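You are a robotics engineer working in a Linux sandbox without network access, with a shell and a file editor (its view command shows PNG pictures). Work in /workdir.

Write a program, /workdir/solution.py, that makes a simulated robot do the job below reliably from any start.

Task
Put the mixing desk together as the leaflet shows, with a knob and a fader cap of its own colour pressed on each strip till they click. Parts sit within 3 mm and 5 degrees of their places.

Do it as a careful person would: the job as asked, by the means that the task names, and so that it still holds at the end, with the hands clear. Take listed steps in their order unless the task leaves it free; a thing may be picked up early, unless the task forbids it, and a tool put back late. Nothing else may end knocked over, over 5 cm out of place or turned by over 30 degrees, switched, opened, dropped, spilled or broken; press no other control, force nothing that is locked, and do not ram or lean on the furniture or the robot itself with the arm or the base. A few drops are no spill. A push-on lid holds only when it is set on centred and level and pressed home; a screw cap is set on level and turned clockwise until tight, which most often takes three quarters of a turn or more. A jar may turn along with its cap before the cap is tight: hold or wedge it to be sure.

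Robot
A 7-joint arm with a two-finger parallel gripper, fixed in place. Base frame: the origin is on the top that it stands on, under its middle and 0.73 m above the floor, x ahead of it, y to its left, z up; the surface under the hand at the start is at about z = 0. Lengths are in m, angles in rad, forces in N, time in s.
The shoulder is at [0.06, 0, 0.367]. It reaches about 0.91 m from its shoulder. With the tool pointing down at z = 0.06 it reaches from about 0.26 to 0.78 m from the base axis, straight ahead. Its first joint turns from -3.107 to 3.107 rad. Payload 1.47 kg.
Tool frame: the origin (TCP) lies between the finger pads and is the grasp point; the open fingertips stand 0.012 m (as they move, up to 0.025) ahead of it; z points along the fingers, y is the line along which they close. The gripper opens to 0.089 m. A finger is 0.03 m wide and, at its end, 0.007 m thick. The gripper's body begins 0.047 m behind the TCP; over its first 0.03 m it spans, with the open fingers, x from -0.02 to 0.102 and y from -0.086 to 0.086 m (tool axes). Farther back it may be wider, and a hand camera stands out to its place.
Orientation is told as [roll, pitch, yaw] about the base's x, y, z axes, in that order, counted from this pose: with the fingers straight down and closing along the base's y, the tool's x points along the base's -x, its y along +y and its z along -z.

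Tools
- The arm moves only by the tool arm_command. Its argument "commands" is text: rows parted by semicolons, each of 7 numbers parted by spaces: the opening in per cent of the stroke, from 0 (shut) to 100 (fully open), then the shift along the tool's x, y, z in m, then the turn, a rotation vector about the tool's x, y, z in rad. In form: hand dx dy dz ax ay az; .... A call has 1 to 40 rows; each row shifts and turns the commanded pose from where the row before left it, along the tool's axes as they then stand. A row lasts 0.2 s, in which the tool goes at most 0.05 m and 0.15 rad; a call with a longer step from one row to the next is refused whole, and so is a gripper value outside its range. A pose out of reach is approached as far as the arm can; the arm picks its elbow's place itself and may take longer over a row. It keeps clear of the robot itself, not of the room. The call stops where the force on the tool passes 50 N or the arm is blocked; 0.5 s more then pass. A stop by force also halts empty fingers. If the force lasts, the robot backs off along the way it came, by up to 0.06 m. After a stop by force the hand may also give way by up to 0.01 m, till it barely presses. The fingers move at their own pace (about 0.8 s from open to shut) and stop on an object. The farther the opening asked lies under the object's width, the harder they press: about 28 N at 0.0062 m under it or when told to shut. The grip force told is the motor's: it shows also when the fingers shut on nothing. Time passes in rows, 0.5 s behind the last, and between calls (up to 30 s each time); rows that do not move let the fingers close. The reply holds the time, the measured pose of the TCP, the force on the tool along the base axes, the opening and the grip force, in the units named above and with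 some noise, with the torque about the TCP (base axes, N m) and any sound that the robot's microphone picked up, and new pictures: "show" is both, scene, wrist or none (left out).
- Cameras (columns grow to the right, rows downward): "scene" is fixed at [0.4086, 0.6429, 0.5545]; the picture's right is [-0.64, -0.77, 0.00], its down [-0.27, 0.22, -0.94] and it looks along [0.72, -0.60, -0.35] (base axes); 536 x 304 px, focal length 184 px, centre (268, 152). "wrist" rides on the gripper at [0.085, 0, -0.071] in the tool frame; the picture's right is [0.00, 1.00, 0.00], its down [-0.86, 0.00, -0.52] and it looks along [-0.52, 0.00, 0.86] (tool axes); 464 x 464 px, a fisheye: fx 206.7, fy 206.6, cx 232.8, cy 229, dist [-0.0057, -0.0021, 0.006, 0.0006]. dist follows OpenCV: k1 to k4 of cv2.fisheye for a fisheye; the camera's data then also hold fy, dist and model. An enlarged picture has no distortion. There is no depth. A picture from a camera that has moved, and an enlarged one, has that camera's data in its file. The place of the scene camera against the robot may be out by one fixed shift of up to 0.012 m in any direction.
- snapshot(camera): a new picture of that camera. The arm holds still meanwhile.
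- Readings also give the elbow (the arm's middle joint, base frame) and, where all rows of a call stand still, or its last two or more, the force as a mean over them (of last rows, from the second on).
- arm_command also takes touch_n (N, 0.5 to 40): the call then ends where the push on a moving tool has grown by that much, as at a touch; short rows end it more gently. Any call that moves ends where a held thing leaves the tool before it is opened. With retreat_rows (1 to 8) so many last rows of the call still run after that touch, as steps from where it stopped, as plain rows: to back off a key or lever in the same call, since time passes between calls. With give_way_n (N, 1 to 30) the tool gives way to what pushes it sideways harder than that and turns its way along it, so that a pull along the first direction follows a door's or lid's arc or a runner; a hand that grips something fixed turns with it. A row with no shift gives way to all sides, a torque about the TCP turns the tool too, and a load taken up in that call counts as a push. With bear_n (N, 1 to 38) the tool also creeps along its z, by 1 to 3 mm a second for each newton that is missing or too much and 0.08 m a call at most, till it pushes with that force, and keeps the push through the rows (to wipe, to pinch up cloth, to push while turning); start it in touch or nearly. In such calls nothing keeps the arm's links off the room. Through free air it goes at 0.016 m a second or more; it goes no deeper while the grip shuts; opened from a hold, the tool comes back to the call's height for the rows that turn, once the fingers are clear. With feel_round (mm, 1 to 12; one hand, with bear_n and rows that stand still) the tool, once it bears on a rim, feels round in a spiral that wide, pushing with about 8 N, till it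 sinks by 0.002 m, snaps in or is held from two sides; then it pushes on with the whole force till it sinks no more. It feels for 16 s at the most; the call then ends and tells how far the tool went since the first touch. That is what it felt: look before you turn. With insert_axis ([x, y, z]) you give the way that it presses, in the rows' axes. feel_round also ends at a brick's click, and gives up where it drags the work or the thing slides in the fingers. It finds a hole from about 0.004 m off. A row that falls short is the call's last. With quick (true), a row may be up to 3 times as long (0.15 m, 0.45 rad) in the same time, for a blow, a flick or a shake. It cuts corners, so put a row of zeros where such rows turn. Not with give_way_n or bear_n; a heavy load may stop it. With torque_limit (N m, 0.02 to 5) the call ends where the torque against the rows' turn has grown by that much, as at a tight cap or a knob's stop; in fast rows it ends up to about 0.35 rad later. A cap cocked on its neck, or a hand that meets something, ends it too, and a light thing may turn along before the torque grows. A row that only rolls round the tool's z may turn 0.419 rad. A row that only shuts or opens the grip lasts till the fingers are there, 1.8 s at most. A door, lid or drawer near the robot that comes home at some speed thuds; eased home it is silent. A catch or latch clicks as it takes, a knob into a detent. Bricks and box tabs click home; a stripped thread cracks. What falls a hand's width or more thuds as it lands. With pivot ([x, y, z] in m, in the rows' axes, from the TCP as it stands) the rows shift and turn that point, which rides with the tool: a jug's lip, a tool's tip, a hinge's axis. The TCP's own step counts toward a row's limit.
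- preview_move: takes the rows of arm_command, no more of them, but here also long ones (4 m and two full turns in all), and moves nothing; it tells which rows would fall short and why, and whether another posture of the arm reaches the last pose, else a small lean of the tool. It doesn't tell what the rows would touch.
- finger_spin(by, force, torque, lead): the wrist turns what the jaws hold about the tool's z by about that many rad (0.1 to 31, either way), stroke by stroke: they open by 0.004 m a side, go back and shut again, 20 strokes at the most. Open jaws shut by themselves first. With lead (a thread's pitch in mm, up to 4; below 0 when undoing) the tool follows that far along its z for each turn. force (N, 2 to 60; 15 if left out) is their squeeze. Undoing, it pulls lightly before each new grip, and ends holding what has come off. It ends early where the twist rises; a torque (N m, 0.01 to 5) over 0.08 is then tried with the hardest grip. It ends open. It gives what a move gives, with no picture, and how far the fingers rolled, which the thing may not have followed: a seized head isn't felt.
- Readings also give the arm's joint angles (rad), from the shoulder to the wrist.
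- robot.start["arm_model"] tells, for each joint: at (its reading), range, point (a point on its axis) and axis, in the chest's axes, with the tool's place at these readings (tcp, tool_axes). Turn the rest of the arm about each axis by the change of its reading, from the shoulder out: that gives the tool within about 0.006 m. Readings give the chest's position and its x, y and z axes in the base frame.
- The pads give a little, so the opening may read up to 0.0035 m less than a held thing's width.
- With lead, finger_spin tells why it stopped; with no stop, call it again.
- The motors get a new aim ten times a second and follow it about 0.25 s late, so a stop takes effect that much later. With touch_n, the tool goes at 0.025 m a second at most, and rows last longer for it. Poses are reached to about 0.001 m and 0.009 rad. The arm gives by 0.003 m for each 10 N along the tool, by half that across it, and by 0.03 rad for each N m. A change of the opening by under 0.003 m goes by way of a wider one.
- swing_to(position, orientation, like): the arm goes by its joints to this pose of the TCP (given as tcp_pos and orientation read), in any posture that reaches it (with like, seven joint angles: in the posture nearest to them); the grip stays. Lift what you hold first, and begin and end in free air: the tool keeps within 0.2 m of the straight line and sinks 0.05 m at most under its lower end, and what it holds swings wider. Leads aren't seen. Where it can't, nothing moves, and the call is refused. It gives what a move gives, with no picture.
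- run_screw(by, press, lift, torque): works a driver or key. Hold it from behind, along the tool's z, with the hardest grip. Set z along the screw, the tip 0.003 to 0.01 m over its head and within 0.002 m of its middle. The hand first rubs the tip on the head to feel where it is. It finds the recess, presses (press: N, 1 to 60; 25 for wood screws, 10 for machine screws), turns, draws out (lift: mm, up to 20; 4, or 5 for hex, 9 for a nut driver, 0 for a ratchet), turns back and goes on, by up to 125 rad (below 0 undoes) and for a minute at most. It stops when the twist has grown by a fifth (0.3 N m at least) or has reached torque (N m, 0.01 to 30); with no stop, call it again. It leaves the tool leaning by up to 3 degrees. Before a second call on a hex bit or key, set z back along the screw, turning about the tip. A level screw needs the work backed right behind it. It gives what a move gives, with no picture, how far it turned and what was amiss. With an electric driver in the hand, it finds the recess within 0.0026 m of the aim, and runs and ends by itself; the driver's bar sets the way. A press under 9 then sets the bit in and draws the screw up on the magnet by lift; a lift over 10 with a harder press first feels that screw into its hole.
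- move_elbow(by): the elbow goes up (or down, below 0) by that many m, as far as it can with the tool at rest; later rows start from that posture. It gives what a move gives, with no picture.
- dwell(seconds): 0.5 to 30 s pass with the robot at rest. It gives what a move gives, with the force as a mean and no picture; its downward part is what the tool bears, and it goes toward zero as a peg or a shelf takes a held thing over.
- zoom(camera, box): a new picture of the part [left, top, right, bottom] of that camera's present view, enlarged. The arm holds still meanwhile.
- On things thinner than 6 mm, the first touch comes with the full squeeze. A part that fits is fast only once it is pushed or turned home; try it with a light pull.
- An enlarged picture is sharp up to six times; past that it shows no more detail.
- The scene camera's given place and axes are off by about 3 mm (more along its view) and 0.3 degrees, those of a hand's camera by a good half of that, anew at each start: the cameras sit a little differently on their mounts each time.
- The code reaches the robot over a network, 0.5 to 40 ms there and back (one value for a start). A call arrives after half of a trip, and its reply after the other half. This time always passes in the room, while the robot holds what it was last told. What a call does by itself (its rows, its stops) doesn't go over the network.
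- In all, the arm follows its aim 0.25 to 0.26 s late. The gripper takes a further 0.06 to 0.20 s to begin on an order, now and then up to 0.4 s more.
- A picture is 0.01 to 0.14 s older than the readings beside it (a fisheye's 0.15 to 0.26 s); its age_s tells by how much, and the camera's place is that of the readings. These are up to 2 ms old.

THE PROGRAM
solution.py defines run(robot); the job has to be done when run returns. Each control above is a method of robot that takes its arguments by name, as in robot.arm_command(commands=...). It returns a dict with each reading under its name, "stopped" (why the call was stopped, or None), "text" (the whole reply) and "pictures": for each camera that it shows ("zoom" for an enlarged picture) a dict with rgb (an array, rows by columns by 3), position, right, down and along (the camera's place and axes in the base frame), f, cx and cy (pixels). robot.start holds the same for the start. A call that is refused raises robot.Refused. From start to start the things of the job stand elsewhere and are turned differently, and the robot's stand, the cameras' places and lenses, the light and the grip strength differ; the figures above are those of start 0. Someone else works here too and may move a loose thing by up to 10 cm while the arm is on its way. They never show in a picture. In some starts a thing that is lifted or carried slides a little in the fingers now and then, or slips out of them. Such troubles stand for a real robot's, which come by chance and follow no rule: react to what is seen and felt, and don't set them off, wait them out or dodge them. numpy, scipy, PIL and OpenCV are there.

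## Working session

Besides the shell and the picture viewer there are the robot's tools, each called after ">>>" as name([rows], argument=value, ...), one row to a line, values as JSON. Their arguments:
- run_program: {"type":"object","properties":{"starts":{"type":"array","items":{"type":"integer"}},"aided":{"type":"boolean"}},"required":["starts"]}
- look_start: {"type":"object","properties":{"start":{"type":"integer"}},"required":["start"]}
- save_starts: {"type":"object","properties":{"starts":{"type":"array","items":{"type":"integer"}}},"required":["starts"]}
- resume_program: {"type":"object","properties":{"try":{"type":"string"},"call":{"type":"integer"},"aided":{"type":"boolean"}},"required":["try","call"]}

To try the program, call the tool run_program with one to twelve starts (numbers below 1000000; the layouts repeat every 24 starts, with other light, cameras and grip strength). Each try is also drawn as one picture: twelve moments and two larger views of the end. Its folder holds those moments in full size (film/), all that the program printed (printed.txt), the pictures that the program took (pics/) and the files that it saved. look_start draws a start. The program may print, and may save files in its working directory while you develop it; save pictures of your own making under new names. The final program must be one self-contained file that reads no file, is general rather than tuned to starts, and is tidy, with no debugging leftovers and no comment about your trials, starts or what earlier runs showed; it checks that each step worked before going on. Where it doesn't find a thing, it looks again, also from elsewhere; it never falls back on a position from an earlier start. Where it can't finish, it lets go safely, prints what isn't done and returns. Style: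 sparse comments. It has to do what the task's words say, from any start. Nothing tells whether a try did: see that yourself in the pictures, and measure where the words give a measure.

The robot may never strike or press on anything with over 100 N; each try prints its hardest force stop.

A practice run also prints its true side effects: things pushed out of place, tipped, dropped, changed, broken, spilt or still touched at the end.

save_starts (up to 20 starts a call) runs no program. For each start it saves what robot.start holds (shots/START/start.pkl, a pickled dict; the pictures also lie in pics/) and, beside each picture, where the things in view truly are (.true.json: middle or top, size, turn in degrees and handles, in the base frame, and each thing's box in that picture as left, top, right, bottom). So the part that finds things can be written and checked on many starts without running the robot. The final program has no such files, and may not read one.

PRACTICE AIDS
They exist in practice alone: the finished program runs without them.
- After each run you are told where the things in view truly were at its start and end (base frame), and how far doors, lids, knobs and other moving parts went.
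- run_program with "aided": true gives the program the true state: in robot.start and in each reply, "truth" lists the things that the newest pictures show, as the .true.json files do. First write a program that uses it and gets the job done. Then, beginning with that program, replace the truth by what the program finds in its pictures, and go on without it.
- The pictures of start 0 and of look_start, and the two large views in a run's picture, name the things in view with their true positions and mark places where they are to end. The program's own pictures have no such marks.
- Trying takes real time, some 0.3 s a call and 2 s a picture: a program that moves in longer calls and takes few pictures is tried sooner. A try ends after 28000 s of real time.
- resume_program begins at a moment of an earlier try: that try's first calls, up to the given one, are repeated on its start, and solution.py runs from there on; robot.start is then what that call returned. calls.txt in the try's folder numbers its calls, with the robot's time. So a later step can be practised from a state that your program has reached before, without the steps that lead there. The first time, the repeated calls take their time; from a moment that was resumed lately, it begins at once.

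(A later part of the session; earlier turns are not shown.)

View /workdir/v/a.png

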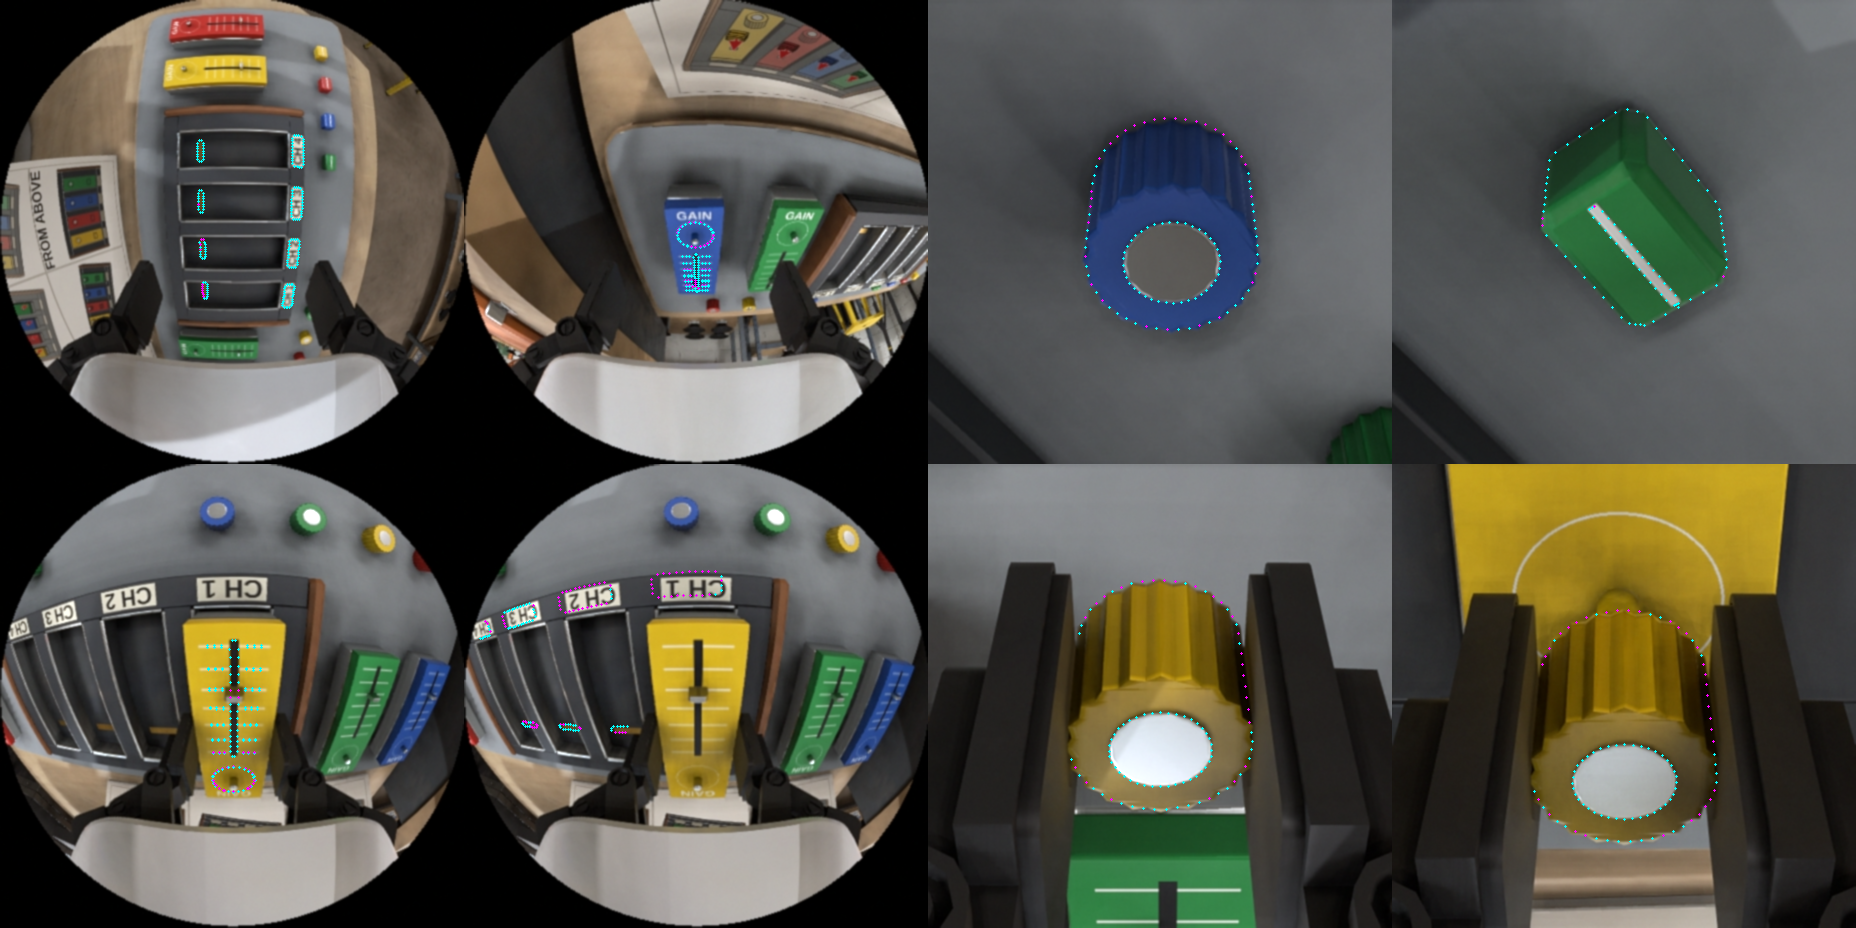

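```bash
cd /workdir && ls && cat src/a_model.py && cat src/b_vision.py
```

```text
ba.py
col.py
dev.py
e1.py
e2.py
e3.py
e4.py
e5.py
e6.py
lib0.py
lst.py
mont.py
pics
runs
shots
solution.py
src
start0
t1.py
v
"""Assemble the mixing desk as its leaflet shows: strips, then knobs, then fader caps."""
from collections import namedtuple
from itertools import product

import cv2
import numpy as np
from scipy.ndimage import map_coordinates
from scipy.optimize import least_squares
from scipy.spatial.transform import Rotation

MM = 1e-3
DEG = np.pi / 180
BOARD = 11 * MM
# Hue, its tolerance and the least saturation of each colour.
COLOURS = {'red': (359, 13, 0.45), 'yellow': (48, 10, 0.5),
           'green': (132, 35, 0.25), 'blue': (221, 22, 0.3)}


class Trouble(Exception):
    """A step did not work."""


# ---------------------------------------------------------------- poses (4 x 4)

def pose(at=(0, 0, 0), turn=(0, 0, 0)):
    T = np.eye(4)
    T[:3, :3] = Rotation.from_rotvec(turn).as_matrix()
    T[:3, 3] = at
    return T


def shift(x=0.0, y=0.0, z=0.0):
    return pose((x, y, z))


def flat(at, yaw=0.0):
    return pose(at, (0, 0, yaw))


def apply(T, points):
    return np.asarray(points) @ T[:3, :3].T + T[:3, 3]


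def rotvec(T):
    return Rotation.from_matrix(T[:3, :3]).as_rotvec()


def heading(T):
    return np.arctan2(T[1, 0], T[0, 0])


def tilt(T):
    return np.arccos(np.clip(T[2, 2], -1, 1))


def wrap(angle, period=2 * np.pi):
    return (angle + period / 2) % period - period / 2


def gap(A, B):
    return np.linalg.norm(A[:3, 3] - B[:3, 3])


inv = np.linalg.inv
DOWN = pose(turn=(np.pi, 0, 0))


# ---------------------------------------------------------------- the kit
# A part's origin is the middle of its printed top, and its x points to the desk's front.
# A mark is a row of point, outward normal and channel; the channel falls along the normal.

WHITE, DARK, TINT = 0, 1, 2
Model = namedtuple('Model', 'name marks hull height width')


def patch(x, y, half_x, half_y, channel, along_x, along_y, z=0.0):
    rows = []
    for side in (-1, 1):
        rows += [(x + side * half_x, y + t * half_y, z, side, 0, 0, channel)
                 for t in (np.arange(along_y) + 1) * 2 / (along_y + 1) - 1]
        rows += [(x + t * half_x, y + side * half_y, z, 0, side, 0, channel)
                 for t in (np.arange(along_x) + 1) * 2 / (along_x + 1) - 1]
    return rows


def ring(x, radius, channel, outward, count):
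    return [(x + radius * np.cos(a), radius * np.sin(a), 0, outward * np.cos(a),
             outward * np.sin(a), 0, channel) for a in np.arange(count) * 2 * np.pi / count]


def block(half_x, half_y, top, bottom, bevel=0.0):
    corners = [(sx * (half_x - bevel * (k != 0)), sy * (half_y - bevel * (k != 1)),
                z - sz * bevel * (k != 2))
               for sx, sy, (sz, z), k in product((-1, 1), (-1, 1), ((1, top), (-1, bottom)), range(3))]
    return sorted(set(corners))


def model(name, marks, hull, height, width):
    marks = np.array(marks, float)
    marks[:, :3] *= MM
    return Model(name, marks, np.array(hull, float) * MM, height * MM, width * MM)


SLOTS = [-99, -33, 33, 99]
FRAME = model('frame',
              [row for y in SLOTS for row in patch(78.5, y, 7, 20, WHITE, 4, 10)]
              + [row for y in SLOTS for row in patch(-43.2, y, 3.5, 14, TINT, 2, 7, -18.3)],
              block(88, 155, 3, -31), 31, 310)
STRIP = model('strip',
              [row for i in range(7) for y in (-9, 9)
               for row in patch(-10.1 + 10.92 * i, y, 0.45, 6.7, WHITE, 0, 3)]
              + patch(22.7, 0, 35.7, 2, DARK, 16, 2)
              + ring(-37.8, 14.95, WHITE, 1, 24) + ring(-37.8, 14.3, WHITE, -1, 24),
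              block(66, 22, 0, -12), 33, 44)
KNOB = model('knob', ring(0, 5.95, TINT, -1, 40),
             [(10.7 * np.cos(a), 10.7 * np.sin(a), z)
              for a in np.arange(24) * np.pi / 12 for z in (-0.7, -18.6)], 18.6, 22)
CAP = model('fader cap', patch(0, 0, 0.72, 9, WHITE, 3, 14), block(8, 11, -0.4, -18.5, 2), 18.5, 22)
STRIP_SEAT = 14 * MM
POSTS = {'knob': -37.8 * MM, 'fader cap': 34.3 * MM}
POST_HEIGHT = 9 * MM


# ---------------------------------------------------------------- pictures

class View:
    """A wrist picture with its camera, corrected by the measured mount error."""

    def __init__(self, picture, tcp, opening, mount, gains):
        self.picture, self.tcp, self.opening = picture, tcp, opening
        self.given = np.eye(4)
        self.given[:3] = np.column_stack([picture[k] for k in ('right', 'down', 'along', 'position')])
        self.remount(mount)
        self.focal = np.array([picture['f'], picture.get('fy', picture['f'])])
        self.centre = np.array([picture['cx'], picture['cy']])
        self.lens = picture['dist'] if picture.get('model') == 'fisheye' else None
        self.rgb = cv2.GaussianBlur((picture['rgb'] * gains).astype(np.float32), (0, 0), 0.7)
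        self.light, self.white = self.rgb.max(2), self.rgb.min(2)
        self.hsv = cv2.cvtColor(self.rgb, cv2.COLOR_RGB2HSV)

    def remount(self, mount):
        axes = self.tcp[:3, :3]
        self.eye = self.given.copy()
        self.eye[:3, 3] += axes @ mount[:3]
        self.eye[:3, :3] = Rotation.from_rotvec(axes @ mount[3:]).as_matrix() @ self.given[:3, :3]

    def bend(self, angle):
        return angle * np.polyval([*self.lens[::-1], 1], angle ** 2)

    def project(self, points):
        q = (np.asarray(points) - self.eye[:3, 3]) @ self.eye[:3, :3]
        if self.lens is None:
            scale = 1 / np.maximum(q[..., 2], 1e-3)
        else:
            radius = np.maximum(np.hypot(q[..., 0], q[..., 1]), 1e-9)
            scale = self.bend(np.minimum(np.arctan2(radius, q[..., 2]), 1.5)) / radius
        return self.centre + self.focal * q[..., :2] * scale[..., None]

    def rays(self, pixels):
        xy = (np.asarray(pixels) - self.centre) / self.focal
        radius = np.maximum(np.linalg.norm(xy, axis=-1, keepdims=True), 1e-9)
        angle = np.arctan(radius) if self.lens is None else 2 * radius - self.bend(radius)
        return np.concatenate([xy / radius * np.sin(angle), np.cos(angle)], -1) @ self.eye[:3, :3].T

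    def on_plane(self, pixels, z):
        rays = self.rays(pixels)
        return self.eye[:3, 3] + rays * ((self.eye[2, 3] - z) / np.maximum(-rays[..., 2:], 0.05))

    def meets(self, points, T, low, high):
        """Whether the box in frame T stands between the camera and each point."""
        eye = apply(inv(T), self.eye[:3, 3])
        way = apply(inv(T), points) - eye + 1e-12
        a, b = (np.asarray(low) - eye) / way, (np.asarray(high) - eye) / way
        near, far = np.minimum(a, b).max(-1), np.maximum(a, b).min(-1)
        return (near < far) & (near < 1) & (far > 0)

    def sees(self, points, covers=()):
        uv = self.project(points)
        size = np.array(self.light.shape[::-1])
        seen = ((uv > 3) & (uv < size - 4)).all(-1)
        if self.lens is not None:
            seen &= np.linalg.norm(uv - self.centre, axis=-1) < size[0] / 2 - 8
        half, tip = self.opening / 2, finger_lead(self.opening) + 2 * MM
        boxes = [(self.tcp, (-0.03, -0.09, -0.2), (0.03, 0.09, -0.044)),
                 (self.tcp, (-0.017, half, -0.06), (0.017, half + 0.014, tip)),
                 (self.tcp, (-0.017, -half - 0.014, -0.06), (0.017, -half, tip)),
                 (self.tcp, (-0.022, half + 0.005, -0.06), (0.022, 0.09, tip - 0.035)),
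                 (self.tcp, (-0.022, -0.09, -0.06), (0.022, -half - 0.005, tip - 0.035))]
        boxes += [(T, part.hull.min(0) - MM, part.hull.max(0) + MM) for part, T in covers]
        for box in boxes:
            seen &= ~self.meets(points, *box)
        return seen

    def sample(self, image, uv):
        return map_coordinates(image, [uv[..., 1], uv[..., 0]], order=1, mode='nearest')

    def mask(self, colour):
        hue, spread, least = COLOURS[colour]
        h, s, v = cv2.split(self.hsv)
        return ((abs(wrap(h - hue, 360)) < spread) & (s > least) & (s * v > 7)).astype(np.uint8)

    def blobs(self, colour, least=6):
        """Outlines of the patches of a colour."""
        mask = cv2.morphologyEx(self.mask(colour), cv2.MORPH_CLOSE, np.ones((3, 3), np.uint8))
        outlines, _ = cv2.findContours(mask, cv2.RETR_EXTERNAL, cv2.CHAIN_APPROX_NONE)
        return [c[:, 0].astype(np.float32) for c in outlines if cv2.contourArea(c) >= least]

    def channel(self, kind):
        if kind == TINT:
            return (self.light - self.white) / (self.light + 0.15 * self.light.mean())
        image = self.white if kind == WHITE else -self.light
        return image / (cv2.blur(self.light, (15, 15)) + 5)


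def finger_lead(opening):
    """How far the fingertips stand ahead of the TCP."""
    return np.interp(opening / MM, [0, 22, 34, 45, 55, 70, 89], [25, 25.2, 24.6, 23.5, 22, 18.4, 12.3]) * MM


def outline_marks(view, part, T):
    """Marks along the part's silhouette as this view sees it."""
    uv = view.project(apply(T, part.hull)).astype(np.float32)
    loop = part.hull[cv2.convexHull(uv, returnPoints=False)[:, 0]]
    eye = apply(inv(T), view.eye[:3, 3])
    rows = []
    for a, b in zip(loop, np.roll(loop, -1, 0)):
        normal = np.cross(b - a, a - eye)
        normal *= np.sign(normal @ (a - loop.mean(0))) / (np.linalg.norm(normal) + 1e-12)
        count = int(np.ceil(np.linalg.norm(b - a) / (2 * MM)))
        rows += [(*(a + (b - a) * (i + 0.5) / count), *normal, TINT) for i in range(count)]
    return np.array(rows)


Edges = namedtuple('Edges', 'points pixels normals found')


def find_edges(view, part, T, reach, outline=False, covers=()):
    """Search across each visible mark for the edge that it makes in the picture."""
    facing = apply(inv(T), view.eye[:3, 3])
    marks = part.marks if facing[2] > 0.2 * np.linalg.norm(facing) else part.marks[:0]
    if outline:
        marks = np.vstack([marks, outline_marks(view, part, T)])
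    marks = marks[view.sees(apply(T, marks[:, :3]), covers)]
    points, out = marks[:, :3], marks[:, 3:6]
    uv = view.project(apply(T, points))
    across = view.project(apply(T, points + 0.1 * MM * out)) - uv
    along = view.project(apply(T, points + 0.1 * MM * np.cross(out, (0, 0, 1)))) - uv
    normals = along[:, ::-1] * (1, -1)
    normals[out[:, 2] != 0] = across[out[:, 2] != 0]
    normals /= np.linalg.norm(normals, axis=1, keepdims=True) + 1e-12
    stretch = (normals * across).sum(1, keepdims=True)
    normals *= np.sign(stretch)
    span = np.maximum(abs(stretch) * reach / (0.1 * MM), 1.5)
    steps = np.arange(-np.ceil(span.max(initial=1)) - 1.5, np.ceil(span.max(initial=1)) + 2, 0.5)
    lines = uv[:, None] + steps[:, None] * normals[:, None]
    profile = np.zeros(lines.shape[:2])
    for kind in set(marks[:, 6]):
        profile[marks[:, 6] == kind] = view.sample(view.channel(kind), lines[marks[:, 6] == kind])
    fall, steps = profile[:, :-4] - profile[:, 4:], steps[2:-2]
    peak = (fall[:, 1:-1] >= fall[:, :-2]) & (fall[:, 1:-1] > fall[:, 2:]) & (abs(steps[1:-1]) <= span)
    merit = np.where(peak, fall[:, 1:-1], 0) * (1 - 0.6 * np.minimum((steps[1:-1] / span) ** 2, 1))
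    best = merit.argmax(1) + 1
    a, b, c = (fall[np.arange(len(best)), best + k] for k in (-1, 0, 1))
    offset = steps[best] + np.clip(0.25 * (a - c) / np.minimum(a - 2 * b + c, -1e-9), -0.25, 0.25)
    return Edges(points, uv + offset[:, None] * normals, normals, merit.max(1) > 0.03)


def misfit(view, edges, T):
    return ((view.project(apply(T, edges.points)) - edges.pixels) * edges.normals).sum(1)


# How far a pose may stray from its guess along and about its own axes.
LEVEL = np.array([10 * MM, 10 * MM, 0.2 * MM, 0.1 * DEG, 0.1 * DEG, 10 * DEG])
FREE = np.array([10 * MM] * 3 + [10 * DEG] * 3)
GRIPPED = np.array([5 * MM, 1 * MM, 5 * MM, 1 * DEG, 8 * DEG, 1 * DEG])


def fit(views, part, guess, slack, reach=3 * MM, outline=False, covers=()):
    """Refine a pose on the edges in the views; returns it and the share of edges that agree."""
    step, score = np.zeros(6), 0.0
    nudges = np.eye(6) * 1e-5

    def moved(delta):
        return guess @ pose(delta[:3], delta[3:])

    for span in np.geomspace(reach, 0.5 * MM, 5):
        found = [(v, find_edges(v, part, moved(step), span, outline, covers)) for v in views]
        valid = np.concatenate([e.found for _, e in found])
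        if valid.sum() < 12:
            return guess, 0.0
        per_pixel = np.concatenate([np.full(len(e.found), gap(v.eye, guess) / v.focal[0]) for v, e in found])

        def errors(delta):
            return np.concatenate([misfit(v, e, moved(delta)) for v, e in found])

        for _ in range(3):
            error = errors(step)
            slope = np.column_stack([(errors(step + d) - error) / 1e-5 for d in nudges])
            weight = valid / (1 + (error / np.maximum(0.3 * span / per_pixel, 0.5)) ** 2)
            normal = slope.T @ (slope * weight[:, None]) + np.diag(slack ** -2.0)
            step -= np.linalg.solve(normal, slope.T @ (weight * error) + step / slack ** 2)
        agree = valid & (abs(errors(step)) < np.maximum(0.35 * MM / per_pixel, 0.8))
        score = agree.mean()
    return moved(step), score


def spot_frame(view, cell=3 * MM):
    """Coarse pose of the frame, from its row of white labels on a dark body."""
    xs, ys = np.arange(0.05, 1.0, cell), np.arange(-0.9, 0.9, cell)
    z = BOARD + FRAME.height
    grid = np.stack([*np.meshgrid(xs, ys, indexing='ij'), np.full((len(xs), len(ys)), z)], -1)
    plan = np.log(view.sample(view.white, view.project(grid)) + 10).astype(np.float32)
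    plan[~view.sees(grid)] = np.median(plan)
    plan = cv2.GaussianBlur(plan, (0, 0), 1)
    half = int(0.18 / cell)
    a, b = np.meshgrid(*[np.arange(-half, half + 1) * cell / MM] * 2, indexing='ij')
    best = (-np.inf, None)
    for yaw in np.arange(0, 360, 3) * DEG:
        x, y = a * np.cos(yaw) + b * np.sin(yaw), b * np.cos(yaw) - a * np.sin(yaw)
        lane = abs(wrap(y - SLOTS[0], SLOTS[1] - SLOTS[0]))
        rail = (abs(x - 78.5) < 6) & (abs(y) < 143)
        bars = (abs(x) < 70) & (abs(y) < 143) & (lane > 27)

        def mean(region):
            return cv2.filter2D(plan, -1, region.astype(np.float32) / region.sum())

        labels = np.min([mean(rail & (abs(y - at) < 19)) for at in SLOTS], 0)
        contrast = labels - np.maximum(mean(rail & (lane > 24)), mean(bars))
        i, j = np.unravel_index(contrast.argmax(), contrast.shape)
        if contrast[i, j] > best[0]:
            best = (contrast[i, j], flat((xs[i], ys[j], z), yaw))
    return best[1] if best[0] > 0.25 else None


def leaflet_rows(view):
    """Rows of four strips as the leaflet draws them: (colours from left to right, pixels)."""
    bars = {}
    for colour in COLOURS:
        shapes = [(c.mean(0), cv2.contourArea(cv2.convexHull(c)), c) for c in view.blobs(colour, 15)]
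        bars[colour] = sorted(shapes, key=lambda s: -s[1])[:10]
    rows = []
    for group in product(*bars.values()):
        areas = [s[1] for s in group]
        if max(areas) > 3 * min(areas):
            continue
        middles = np.array([s[0] for s in group])
        rays = view.rays(middles)
        left = np.cross((0, 0, 1), rays.mean(0))
        order = np.argsort(-rays @ left)
        hops = np.diff(middles[order], axis=0)
        pitch = np.linalg.norm(hops.mean(0))
        if pitch < 4 or np.linalg.norm(hops - hops.mean(0), axis=1).max() > 0.3 * pitch:
            continue
        across = hops.mean(0)[::-1] * (1, -1) / pitch
        if min(np.ptp(s[2] @ across) for s in group) > 1.0 * pitch and min(areas) > 0.4 * pitch ** 2:
            rows.append(([list(COLOURS)[i] for i in order], np.vstack([s[2] for s in group])))
    return rows
```

```bash
cd /workdir && cat t1.py && cat lib0.py && cat mont.py && ls runs runs/* | head -120
```

```text
import pickle, time, sys
exec(open('src/a_model.py').read()+open('src/b_vision.py').read())
from mont import mont
np.set_printoptions(precision=2,suppress=True,linewidth=200)
def tcp_of(d):
    T=np.eye(4)
    if '_R' in d: T[:3,:3]=d['_R']; T[:3,3]=d['_p']
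    else: T[:3,:3]=Rotation.from_euler('xyz',d['orientation']).as_matrix()@np.diag([-1.,1,-1]); T[:3,3]=d['tcp_pos']
    return T
M20=np.array([-1.517,-0.003,0.499,3.546,3.242,-0.124])*1e-3
def V(path,op=0.0888,mount=M20,g=(.95,1,1.05)):
    d=pickle.load(open(path,'rb')); p=d['pictures']; return View(p.get('wrist') or p['zoom'],tcp_of(d),op,mount,np.array(g))
def show(T): return np.r_[T[:3,3]*1e3,np.degrees(rotvec(T))]
def draw(v,part,T,outline=False,covers=(),k=1):
    im=cv2.resize(np.clip(v.rgb[:,:,::-1]*(90/v.light.mean()),0,255).astype(np.uint8),None,fx=k,fy=k,interpolation=cv2.INTER_CUBIC)
    e=find_edges(v,part,T,0.5e-3,outline,covers); r=misfit(v,e,T)
    for u,ok in zip(v.project(apply(T,e.points)),e.found&(abs(r)<1.5)): cv2.circle(im,tuple(((u+.5)*k-.5).round().astype(int)),1,(255,255,0) if ok else (255,0,255),-1)
    return im
if __name__=='__main__':
    for s in (0,1,3,5,10,12,19,22):
        v=V(f'shots/{s}/start.pkl',mount=np.zeros(6)); t=time.time(); T=spot_frame(v); t=time.time()-t
        if T is not None:
            T2,sc=fit([v],FRAME,T,LEVEL,6*MM); print(s,show(T),show(T2),sc,round(t,1))
        print(s,[r[0] for r in leaflet_rows(v)])
    out=[]
    F=flat((.532,-.163,.042),.02); Z=FREE.copy(); Z[3:5]=.002
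    for i in (0,9,18,27):
        v=V(f'runs/005_start20/f{i}.pkl'); T,sc=fit([v],FRAME,F,Z); print('fish',show(T),sc)
        T,sc=fit([V(f'runs/005_start20/f{i+j}.pkl') for j in range(1,9)],FRAME,F,Z); print('zoom',show(T),sc)
    out.append(draw(v,FRAME,T))
    for i in (0,3,9):
        v=V(f'runs/005_start20/s{i}.pkl'); T,sc=fit([v],STRIP,flat((.507,-.459,.044),.02),Z); print('fish',show(T),sc)
        T,sc=fit([V(f'runs/005_start20/s{i+j}.pkl') for j in (1,2)],STRIP,flat((.507,-.459,.044),.02),Z); print('zoom',show(T),sc)
    out.append(draw(v,STRIP,T))
    for n,part,y in(('k',KNOB,-.255),('c',CAP,-.075)):
      for i in range(8):
        v=V(f'runs/009_start20/{n}{i}.pkl'); T,sc=fit([v],part,flat((.6635,y+.001,.0295),.05),Z,outline=True); print(n,i,show(T),sc)
      out.append(draw(v,part,T,True))
    v=V('runs/006_start20/g3.pkl',.044); T,sc=fit([v],STRIP,v.tcp@DOWN@shift(z=-.014),GRIPPED); print('held',show(T),sc); out.append(draw(v,STRIP,T))
    T2,sc=fit([v],FRAME,F,LEVEL,covers=[(STRIP,T)]); print('frame',show(T2),sc); out.append(draw(v,FRAME,T2,covers=[(STRIP,T)]))
    for n in('g2','g4'):
      for o in (True,False):
        v=V(f'runs/007_start20/{n}.pkl',.022); T,sc=fit([v],KNOB,v.tcp@DOWN@shift(z=-.01),GRIPPED,outline=o); print('held',show(inv(v.tcp@DOWN)@T),sc)
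      out.append(draw(v,KNOB,T,True))
    mont(out,'v/a.png',4)
import numpy as np, cv2, pickle, math
from scipy.spatial.transform import Rotation as Rot
R0 = np.diag([-1.0, 1.0, -1.0])
def rot_of(o):
    return Rot.from_euler('xyz', o).as_matrix() @ R0
def pose_R(yaw, pitch=0.0, roll=0.0):
    return Rot.from_euler('z', yaw).as_matrix() @ Rot.from_euler('xy', [roll, pitch]).as_matrix() @ R0
class Arm:
    def __init__(s, robot):
        s.r = robot; s.hand = 100; s.n = 0; s.take(robot.start); s.cp = s.p.copy(); s.cR = s.R.copy()
    def take(s, d):
        s.d = d; s.p = np.array(d['tcp_pos']); s.R = rot_of(d['orientation']); return d
    def rows(s, p, R, step=0.045, turn=0.14, p0=None, R0_=None):
        p0 = s.p if p0 is None else p0; Ra = s.R if R0_ is None else R0_
        rv = Rot.from_matrix(Ra.T @ R).as_rotvec(); dp = np.array(p) - p0
        n = max(1, int(math.ceil(max(np.linalg.norm(dp) / step, np.linalg.norm(rv) / turn))))
        out = []
        for i in range(n):
            Ri = Ra @ Rot.from_rotvec(rv * i / n).as_matrix()
            out.append([s.hand, *(Ri.T @ dp / n), *(rv / n)])
        return out
    def send(s, rows, **kw):
        txt = '; '.join(' '.join('%.6f' % v for v in r) for r in rows)
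        return s.take(s.r.arm_command(commands=txt, **kw))
    def go(s, p, R=None, step=0.045, turn=0.14, rest=2, **kw):
        R = s.cR if R is None else R
        d = s.send(s.rows(p, R, step, turn, s.cp, s.cR) + [[s.hand, 0, 0, 0, 0, 0, 0]] * rest, **kw)
        s.cp, s.cR = np.array(p, float), R
        if d['stopped']: s.cp, s.cR = s.p.copy(), s.R.copy()
        print('go', np.round(p, 4), '->', d['tcp_pos'], d['orientation'], d['ft_force'], d['opening'], d['joint angles'], d['stopped'])
        return d
    def grip(s, h):
        s.hand = h
        d = s.send([[h, 0, 0, 0, 0, 0, 0]])
        print('grip', h, d['opening'], d['gripper_force'], d['ft_force'])
        return d
    def save(s, d, name):
        pickle.dump(d, open('%s.pkl' % name, 'wb'))
    def snap(s, name, cam='wrist'):
        d = s.r.snapshot(camera=cam); d['_p'] = s.p; d['_R'] = s.R; s.save(d, name); return d
    def zoom(s, name, box, cam='wrist'):
        d = s.r.zoom(camera=cam, box=[int(b) for b in box]); d['_p'] = s.p; d['_R'] = s.R; s.save(d, name); return d
def project(c, P):
    q = np.atleast_2d(P) - c['position']
    x, y, z = q @ c['right'], q @ c['down'], q @ c['along']
    if c.get('model') == 'fisheye':
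        r = np.hypot(x, y); t = np.arctan2(r, z); k = c['dist']
        td = t * (1 + k[0] * t**2 + k[1] * t**4 + k[2] * t**6 + k[3] * t**8)
        sc = td / np.maximum(r, 1e-9)
        return np.stack([c['cx'] + c['f'] * x * sc, c['cy'] + c['fy'] * y * sc], -1)
    return np.stack([c['cx'] + c['f'] * x / z, c['cy'] + c.get('fy', c['f']) * y / z], -1)
def box_at(c, P, half):
    u, v = project(c, P)[0]
    return [u - half, v - half, u + half, v + half]

CAM = np.array([0.085, 0, -0.071]); ALONG = np.array([-0.517, 0, 0.856])
def view_pose(T, dist, R):
    return np.array(T) - R @ (CAM + ALONG * dist)
import sys, cv2, numpy as np
def mont(files, out, cols=3, labels=None, scale=1.0):
    ims=[cv2.imread(f) if isinstance(f,str) else f for f in files]
    if scale!=1: ims=[cv2.resize(i,None,fx=scale,fy=scale,interpolation=cv2.INTER_AREA if scale<1 else cv2.INTER_CUBIC) for i in ims]
    h=max(i.shape[0] for i in ims); w=max(i.shape[1] for i in ims)
    rows=(len(ims)+cols-1)//cols
    M=np.zeros((rows*h,cols*w,3),np.uint8)
    for k,i in enumerate(ims):
        r,c=divmod(k,cols); M[r*h:r*h+i.shape[0],c*w:c*w+i.shape[1]]=i
        if labels: cv2.putText(M,str(labels[k]),(c*w+4,r*h+18),0,0.6,(0,255,255),2)
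    cv2.imwrite(out,M)
if __name__=='__main__':
    mont(sys.argv[3:],sys.argv[1],int(sys.argv[2]),[f.split('/')[-1][:-4] for f in sys.argv[3:]])
runs:
002_start1
004_start0
005_start20
006_start20
007_start20
008_start20
009_start20

runs/002_start1:
pics

runs/004_start0:
a0.pkl
a1.pkl
a2.pkl
b0.pkl
b1.pkl
b2.pkl
c0.pkl
c1.pkl
calls.txt
d0.pkl
d1.pkl
d2.pkl
e0.pkl
e1.pkl
e2.pkl
film.png
l0.pkl
l1.pkl
l2.pkl
l3.pkl
l4.pkl
l5.pkl
printed.txt
solution.py

runs/005_start20:
calls.txt
f0.pkl
f1.pkl
f10.pkl
f11.pkl
f12.pkl
f13.pkl
f14.pkl
f15.pkl
f16.pkl
f17.pkl
f18.pkl
f19.pkl
f2.pkl
f20.pkl
f21.pkl
f22.pkl
f23.pkl
f24.pkl
f25.pkl
f26.pkl
f27.pkl
f28.pkl
f29.pkl
f3.pkl
f30.pkl
f31.pkl
f32.pkl
f33.pkl
f34.pkl
f35.pkl
f4.pkl
f5.pkl
f6.pkl
f7.pkl
f8.pkl
f9.pkl
film.png
printed.txt
s0.pkl
s1.pkl
s10.pkl
s11.pkl
s2.pkl
s3.pkl
s4.pkl
s5.pkl
s6.pkl
s7.pkl
s8.pkl
s9.pkl
solution.py

runs/006_start20:
calls.txt
film.png
g0.pkl
g1.pkl
g2.pkl
g3.pkl
g4.pkl
g5.pkl
printed.txt
solution.py

runs/007_start20:
calls.txt
f1.pkl
f2.pkl
f3.pkl
f4.pkl
f5.pkl
f6.pkl
film.png
g1.pkl
g2.pkl
g3.pkl
g4.pkl
g5.pkl
g6.pkl
h0.pkl
```

```bash
cd /workdir && ls start0/pics v | head -50; ls runs/007_start20 runs/008_start20 runs/009_start20; cat dev.py | head -60; cat e6.py; ls shots/0 shots/0/pics; cat shots/0/pics/*wrist*.true.json | head -c 3000
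```

```text
start0/pics:
000_scene.json
000_scene.png
000_wrist.json
000_wrist.png

v:
a.png
b.png
s1.png
s2.png
w1.png
w2.png
runs/007_start20:
calls.txt
f1.pkl
f2.pkl
f3.pkl
f4.pkl
f5.pkl
f6.pkl
film.png
g1.pkl
g2.pkl
g3.pkl
g4.pkl
g5.pkl
g6.pkl
h0.pkl
m0.pkl
m1.pkl
m10.pkl
m11.pkl
m12.pkl
m13.pkl
m14.pkl
m15.pkl
m16.pkl
m17.pkl
m18.pkl
m19.pkl
m2.pkl
m20.pkl
m21.pkl
m3.pkl
m4.pkl
m5.pkl
m6.pkl
m7.pkl
m8.pkl
m9.pkl
printed.txt
solution.py

runs/008_start20:
calls.txt
film
film.png
pics
printed.txt
solution.py
x.pkl
y.pkl

runs/009_start20:
c0.pkl
c1.pkl
c2.pkl
c3.pkl
c4.pkl
c5.pkl
c6.pkl
c7.pkl
calls.txt
film
film.png
k0.pkl
k1.pkl
k2.pkl
k3.pkl
k4.pkl
k5.pkl
k6.pkl
k7.pkl
pics
printed.txt
solution.py
from lib0 import *
from mont import mont
from scipy.optimize import least_squares
def L(run,n):
    d=pickle.load(open('runs/%s/%s.pkl'%(run,n),'rb')); c=dict(list(d['pictures'].values())[0]); c['_p']=d.get('_p'); c['_R']=d.get('_R'); return c
def ray(c,uv):
    x=(uv[0]-c['cx'])/c['f']; y=(uv[1]-c['cy'])/c['f']
    r=c['along']+x*c['right']+y*c['down']; return r/np.linalg.norm(r)
def tri(obs):
    A=np.zeros((3,3)); b=np.zeros(3)
    for c,uv in obs:
        r=ray(c,uv); M=np.eye(3)-np.outer(r,r); A+=M; b+=M@c['position']
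    P=np.linalg.solve(A,b)
    return P,[np.round(project(c,P)[0]-uv,1) for c,uv in obs]
def onz(c,uv,z):
    r=ray(c,uv); return c['position']+r*(z-c['position'][2])/r[2]
def run(robot):
    a = Arm(robot)
    a.go([a.p[0], a.p[1], 0.30])
    a.go([0.55, -0.25, 0.30], pose_R(np.pi/2))
    a.go([0.55, -0.165, 0.20], pose_R(np.pi))
    for tag, T in (('k', [0.662, -0.255, 0.022]), ('c', [0.662, -0.075, 0.022])):
        k = 0
        for yaw, p in [(np.pi, [-0.085, 0, 0.075]), (np.pi, [0, 0, 0.05]), (np.pi/2, [0, 0, 0.05]), (np.pi*1.3, [0, 0, 0.06])]:
            R = pose_R(yaw)
            a.go([0.6, T[1], 0.13], R)
            a.go(np.array(T) + p, R)
            d = a.snap('%s%d' % (tag, k)); k += 1; c = d['pictures']['wrist']
            a.zoom('%s%d' % (tag, k), box_at(c, T, 39)); k += 1
            a.go([a.cp[0], a.cp[1], 0.13], R)
shots/0:
pics
start.pkl

shots/0/pics:
000_scene.json
000_scene.png
000_scene.true.json
000_wrist.json
000_wrist.png
000_wrist.true.json
{"time_s": 0.0, "things": [{"name": "blue channel strip", "centre": [0.505, -0.46, 0.032], "size": [0.044, 0.132, 0.042], "yaw": 90.0, "tilt": 0, "foot_top_z": [0.011, 0.053], "box": [125, 211, 166, 277]}, {"name": "green channel strip", "centre": [0.505, -0.375, 0.032], "size": [0.044, 0.132, 0.042], "yaw": 90.0, "tilt": 0, "foot_top_z": [0.011, 0.053], "box": [171, 211, 205, 279]}, {"name": "yellow channel strip", "centre": [0.505, 0.045, 0.032], "size": [0.044, 0.132, 0.042], "yaw": 90.0, "tilt": 0, "foot_top_z": [0.011, 0.053], "box": [365, 213, 405, 272]}, {"name": "red channel strip", "centre": [0.505, 0.13, 0.032], "size": [0.044, 0.132, 0.042], "yaw": 90.0, "tilt": 0, "foot_top_z": [0.011, 0.053], "box": [389, 215, 427, 269]}, {"name": "yellow gain knob", "centre": [0.662, -0.375, 0.02], "size":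 [0.022, 0.022, 0.018], "yaw": 90.0, "tilt": 0, "foot_top_z": [0.011, 0.029], "box": [194, 293, 204, 304]}, {"name": "red gain knob", "centre": [0.662, -0.435, 0.02], "size": [0.022, 0.022, 0.018], "yaw": 90.0, "tilt": 0, "foot_top_z": [0.011, 0.029], "box": [169, 291, 180, 303]}, {"name": "blue gain knob", "centre": [0.662, -0.255, 0.02], "size": [0.022, 0.022, 0.018], "yaw": 90.0, "tilt": 0, "foot_top_z": [0.011, 0.029], "box": [245, 293, 255, 305]}, {"name": "green gain knob", "centre": [0.662, -0.315, 0.02], "size": [0.022, 0.022, 0.018], "yaw": 90.0, "tilt": 0, "foot_top_z": [0.011, 0.029], "box": [219, 293, 229, 305]}, {"name": "yellow fader cap", "centre": [0.662, 0.105, 0.02], "size": [0.022, 0.016, 0.018], "yaw": 90.0, "tilt": 0, "foot_top_z": [0.011, 0.029], "box": [372, 283, 382, 292]}, {"name": "red fader cap", "centre": [0.662, 0.045, 0.02], "size": [0.022, 0.016, 0.018], "yaw": 90.0, "tilt": 0, "foot_top_z": [0.011, 0.029], "box": [355, 285, 366, 295]}, {"name": "mixing desk leaflet", "centre": [0.26, -0.278, 0.133], "size": [0.42, 0.193, 0.265], "yaw": 87.0, "tilt": 0, "foot_top_z": [0.0, 0.265], "box": [-1, 44, 467, 196]}, {"name": "small mixing desk frame", "centre": [0.53, -0.165, 0.028], "size": [0.31, 0.176, 0.034], "yaw": 90.0, "tilt": 0, "foot_top_z": [0.011, 0.045], "box": [217, 212, 380, 294]}, {"name": "mixer kit board", "centre": [0.55, -0.165, 0.006], "size": [0.74, 0.33, 0.011], "yaw": 90.0, "tilt": 0, "foot_top_z": [0.0, 0.011], "box": [108, 184, 433, 300]}]}
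```

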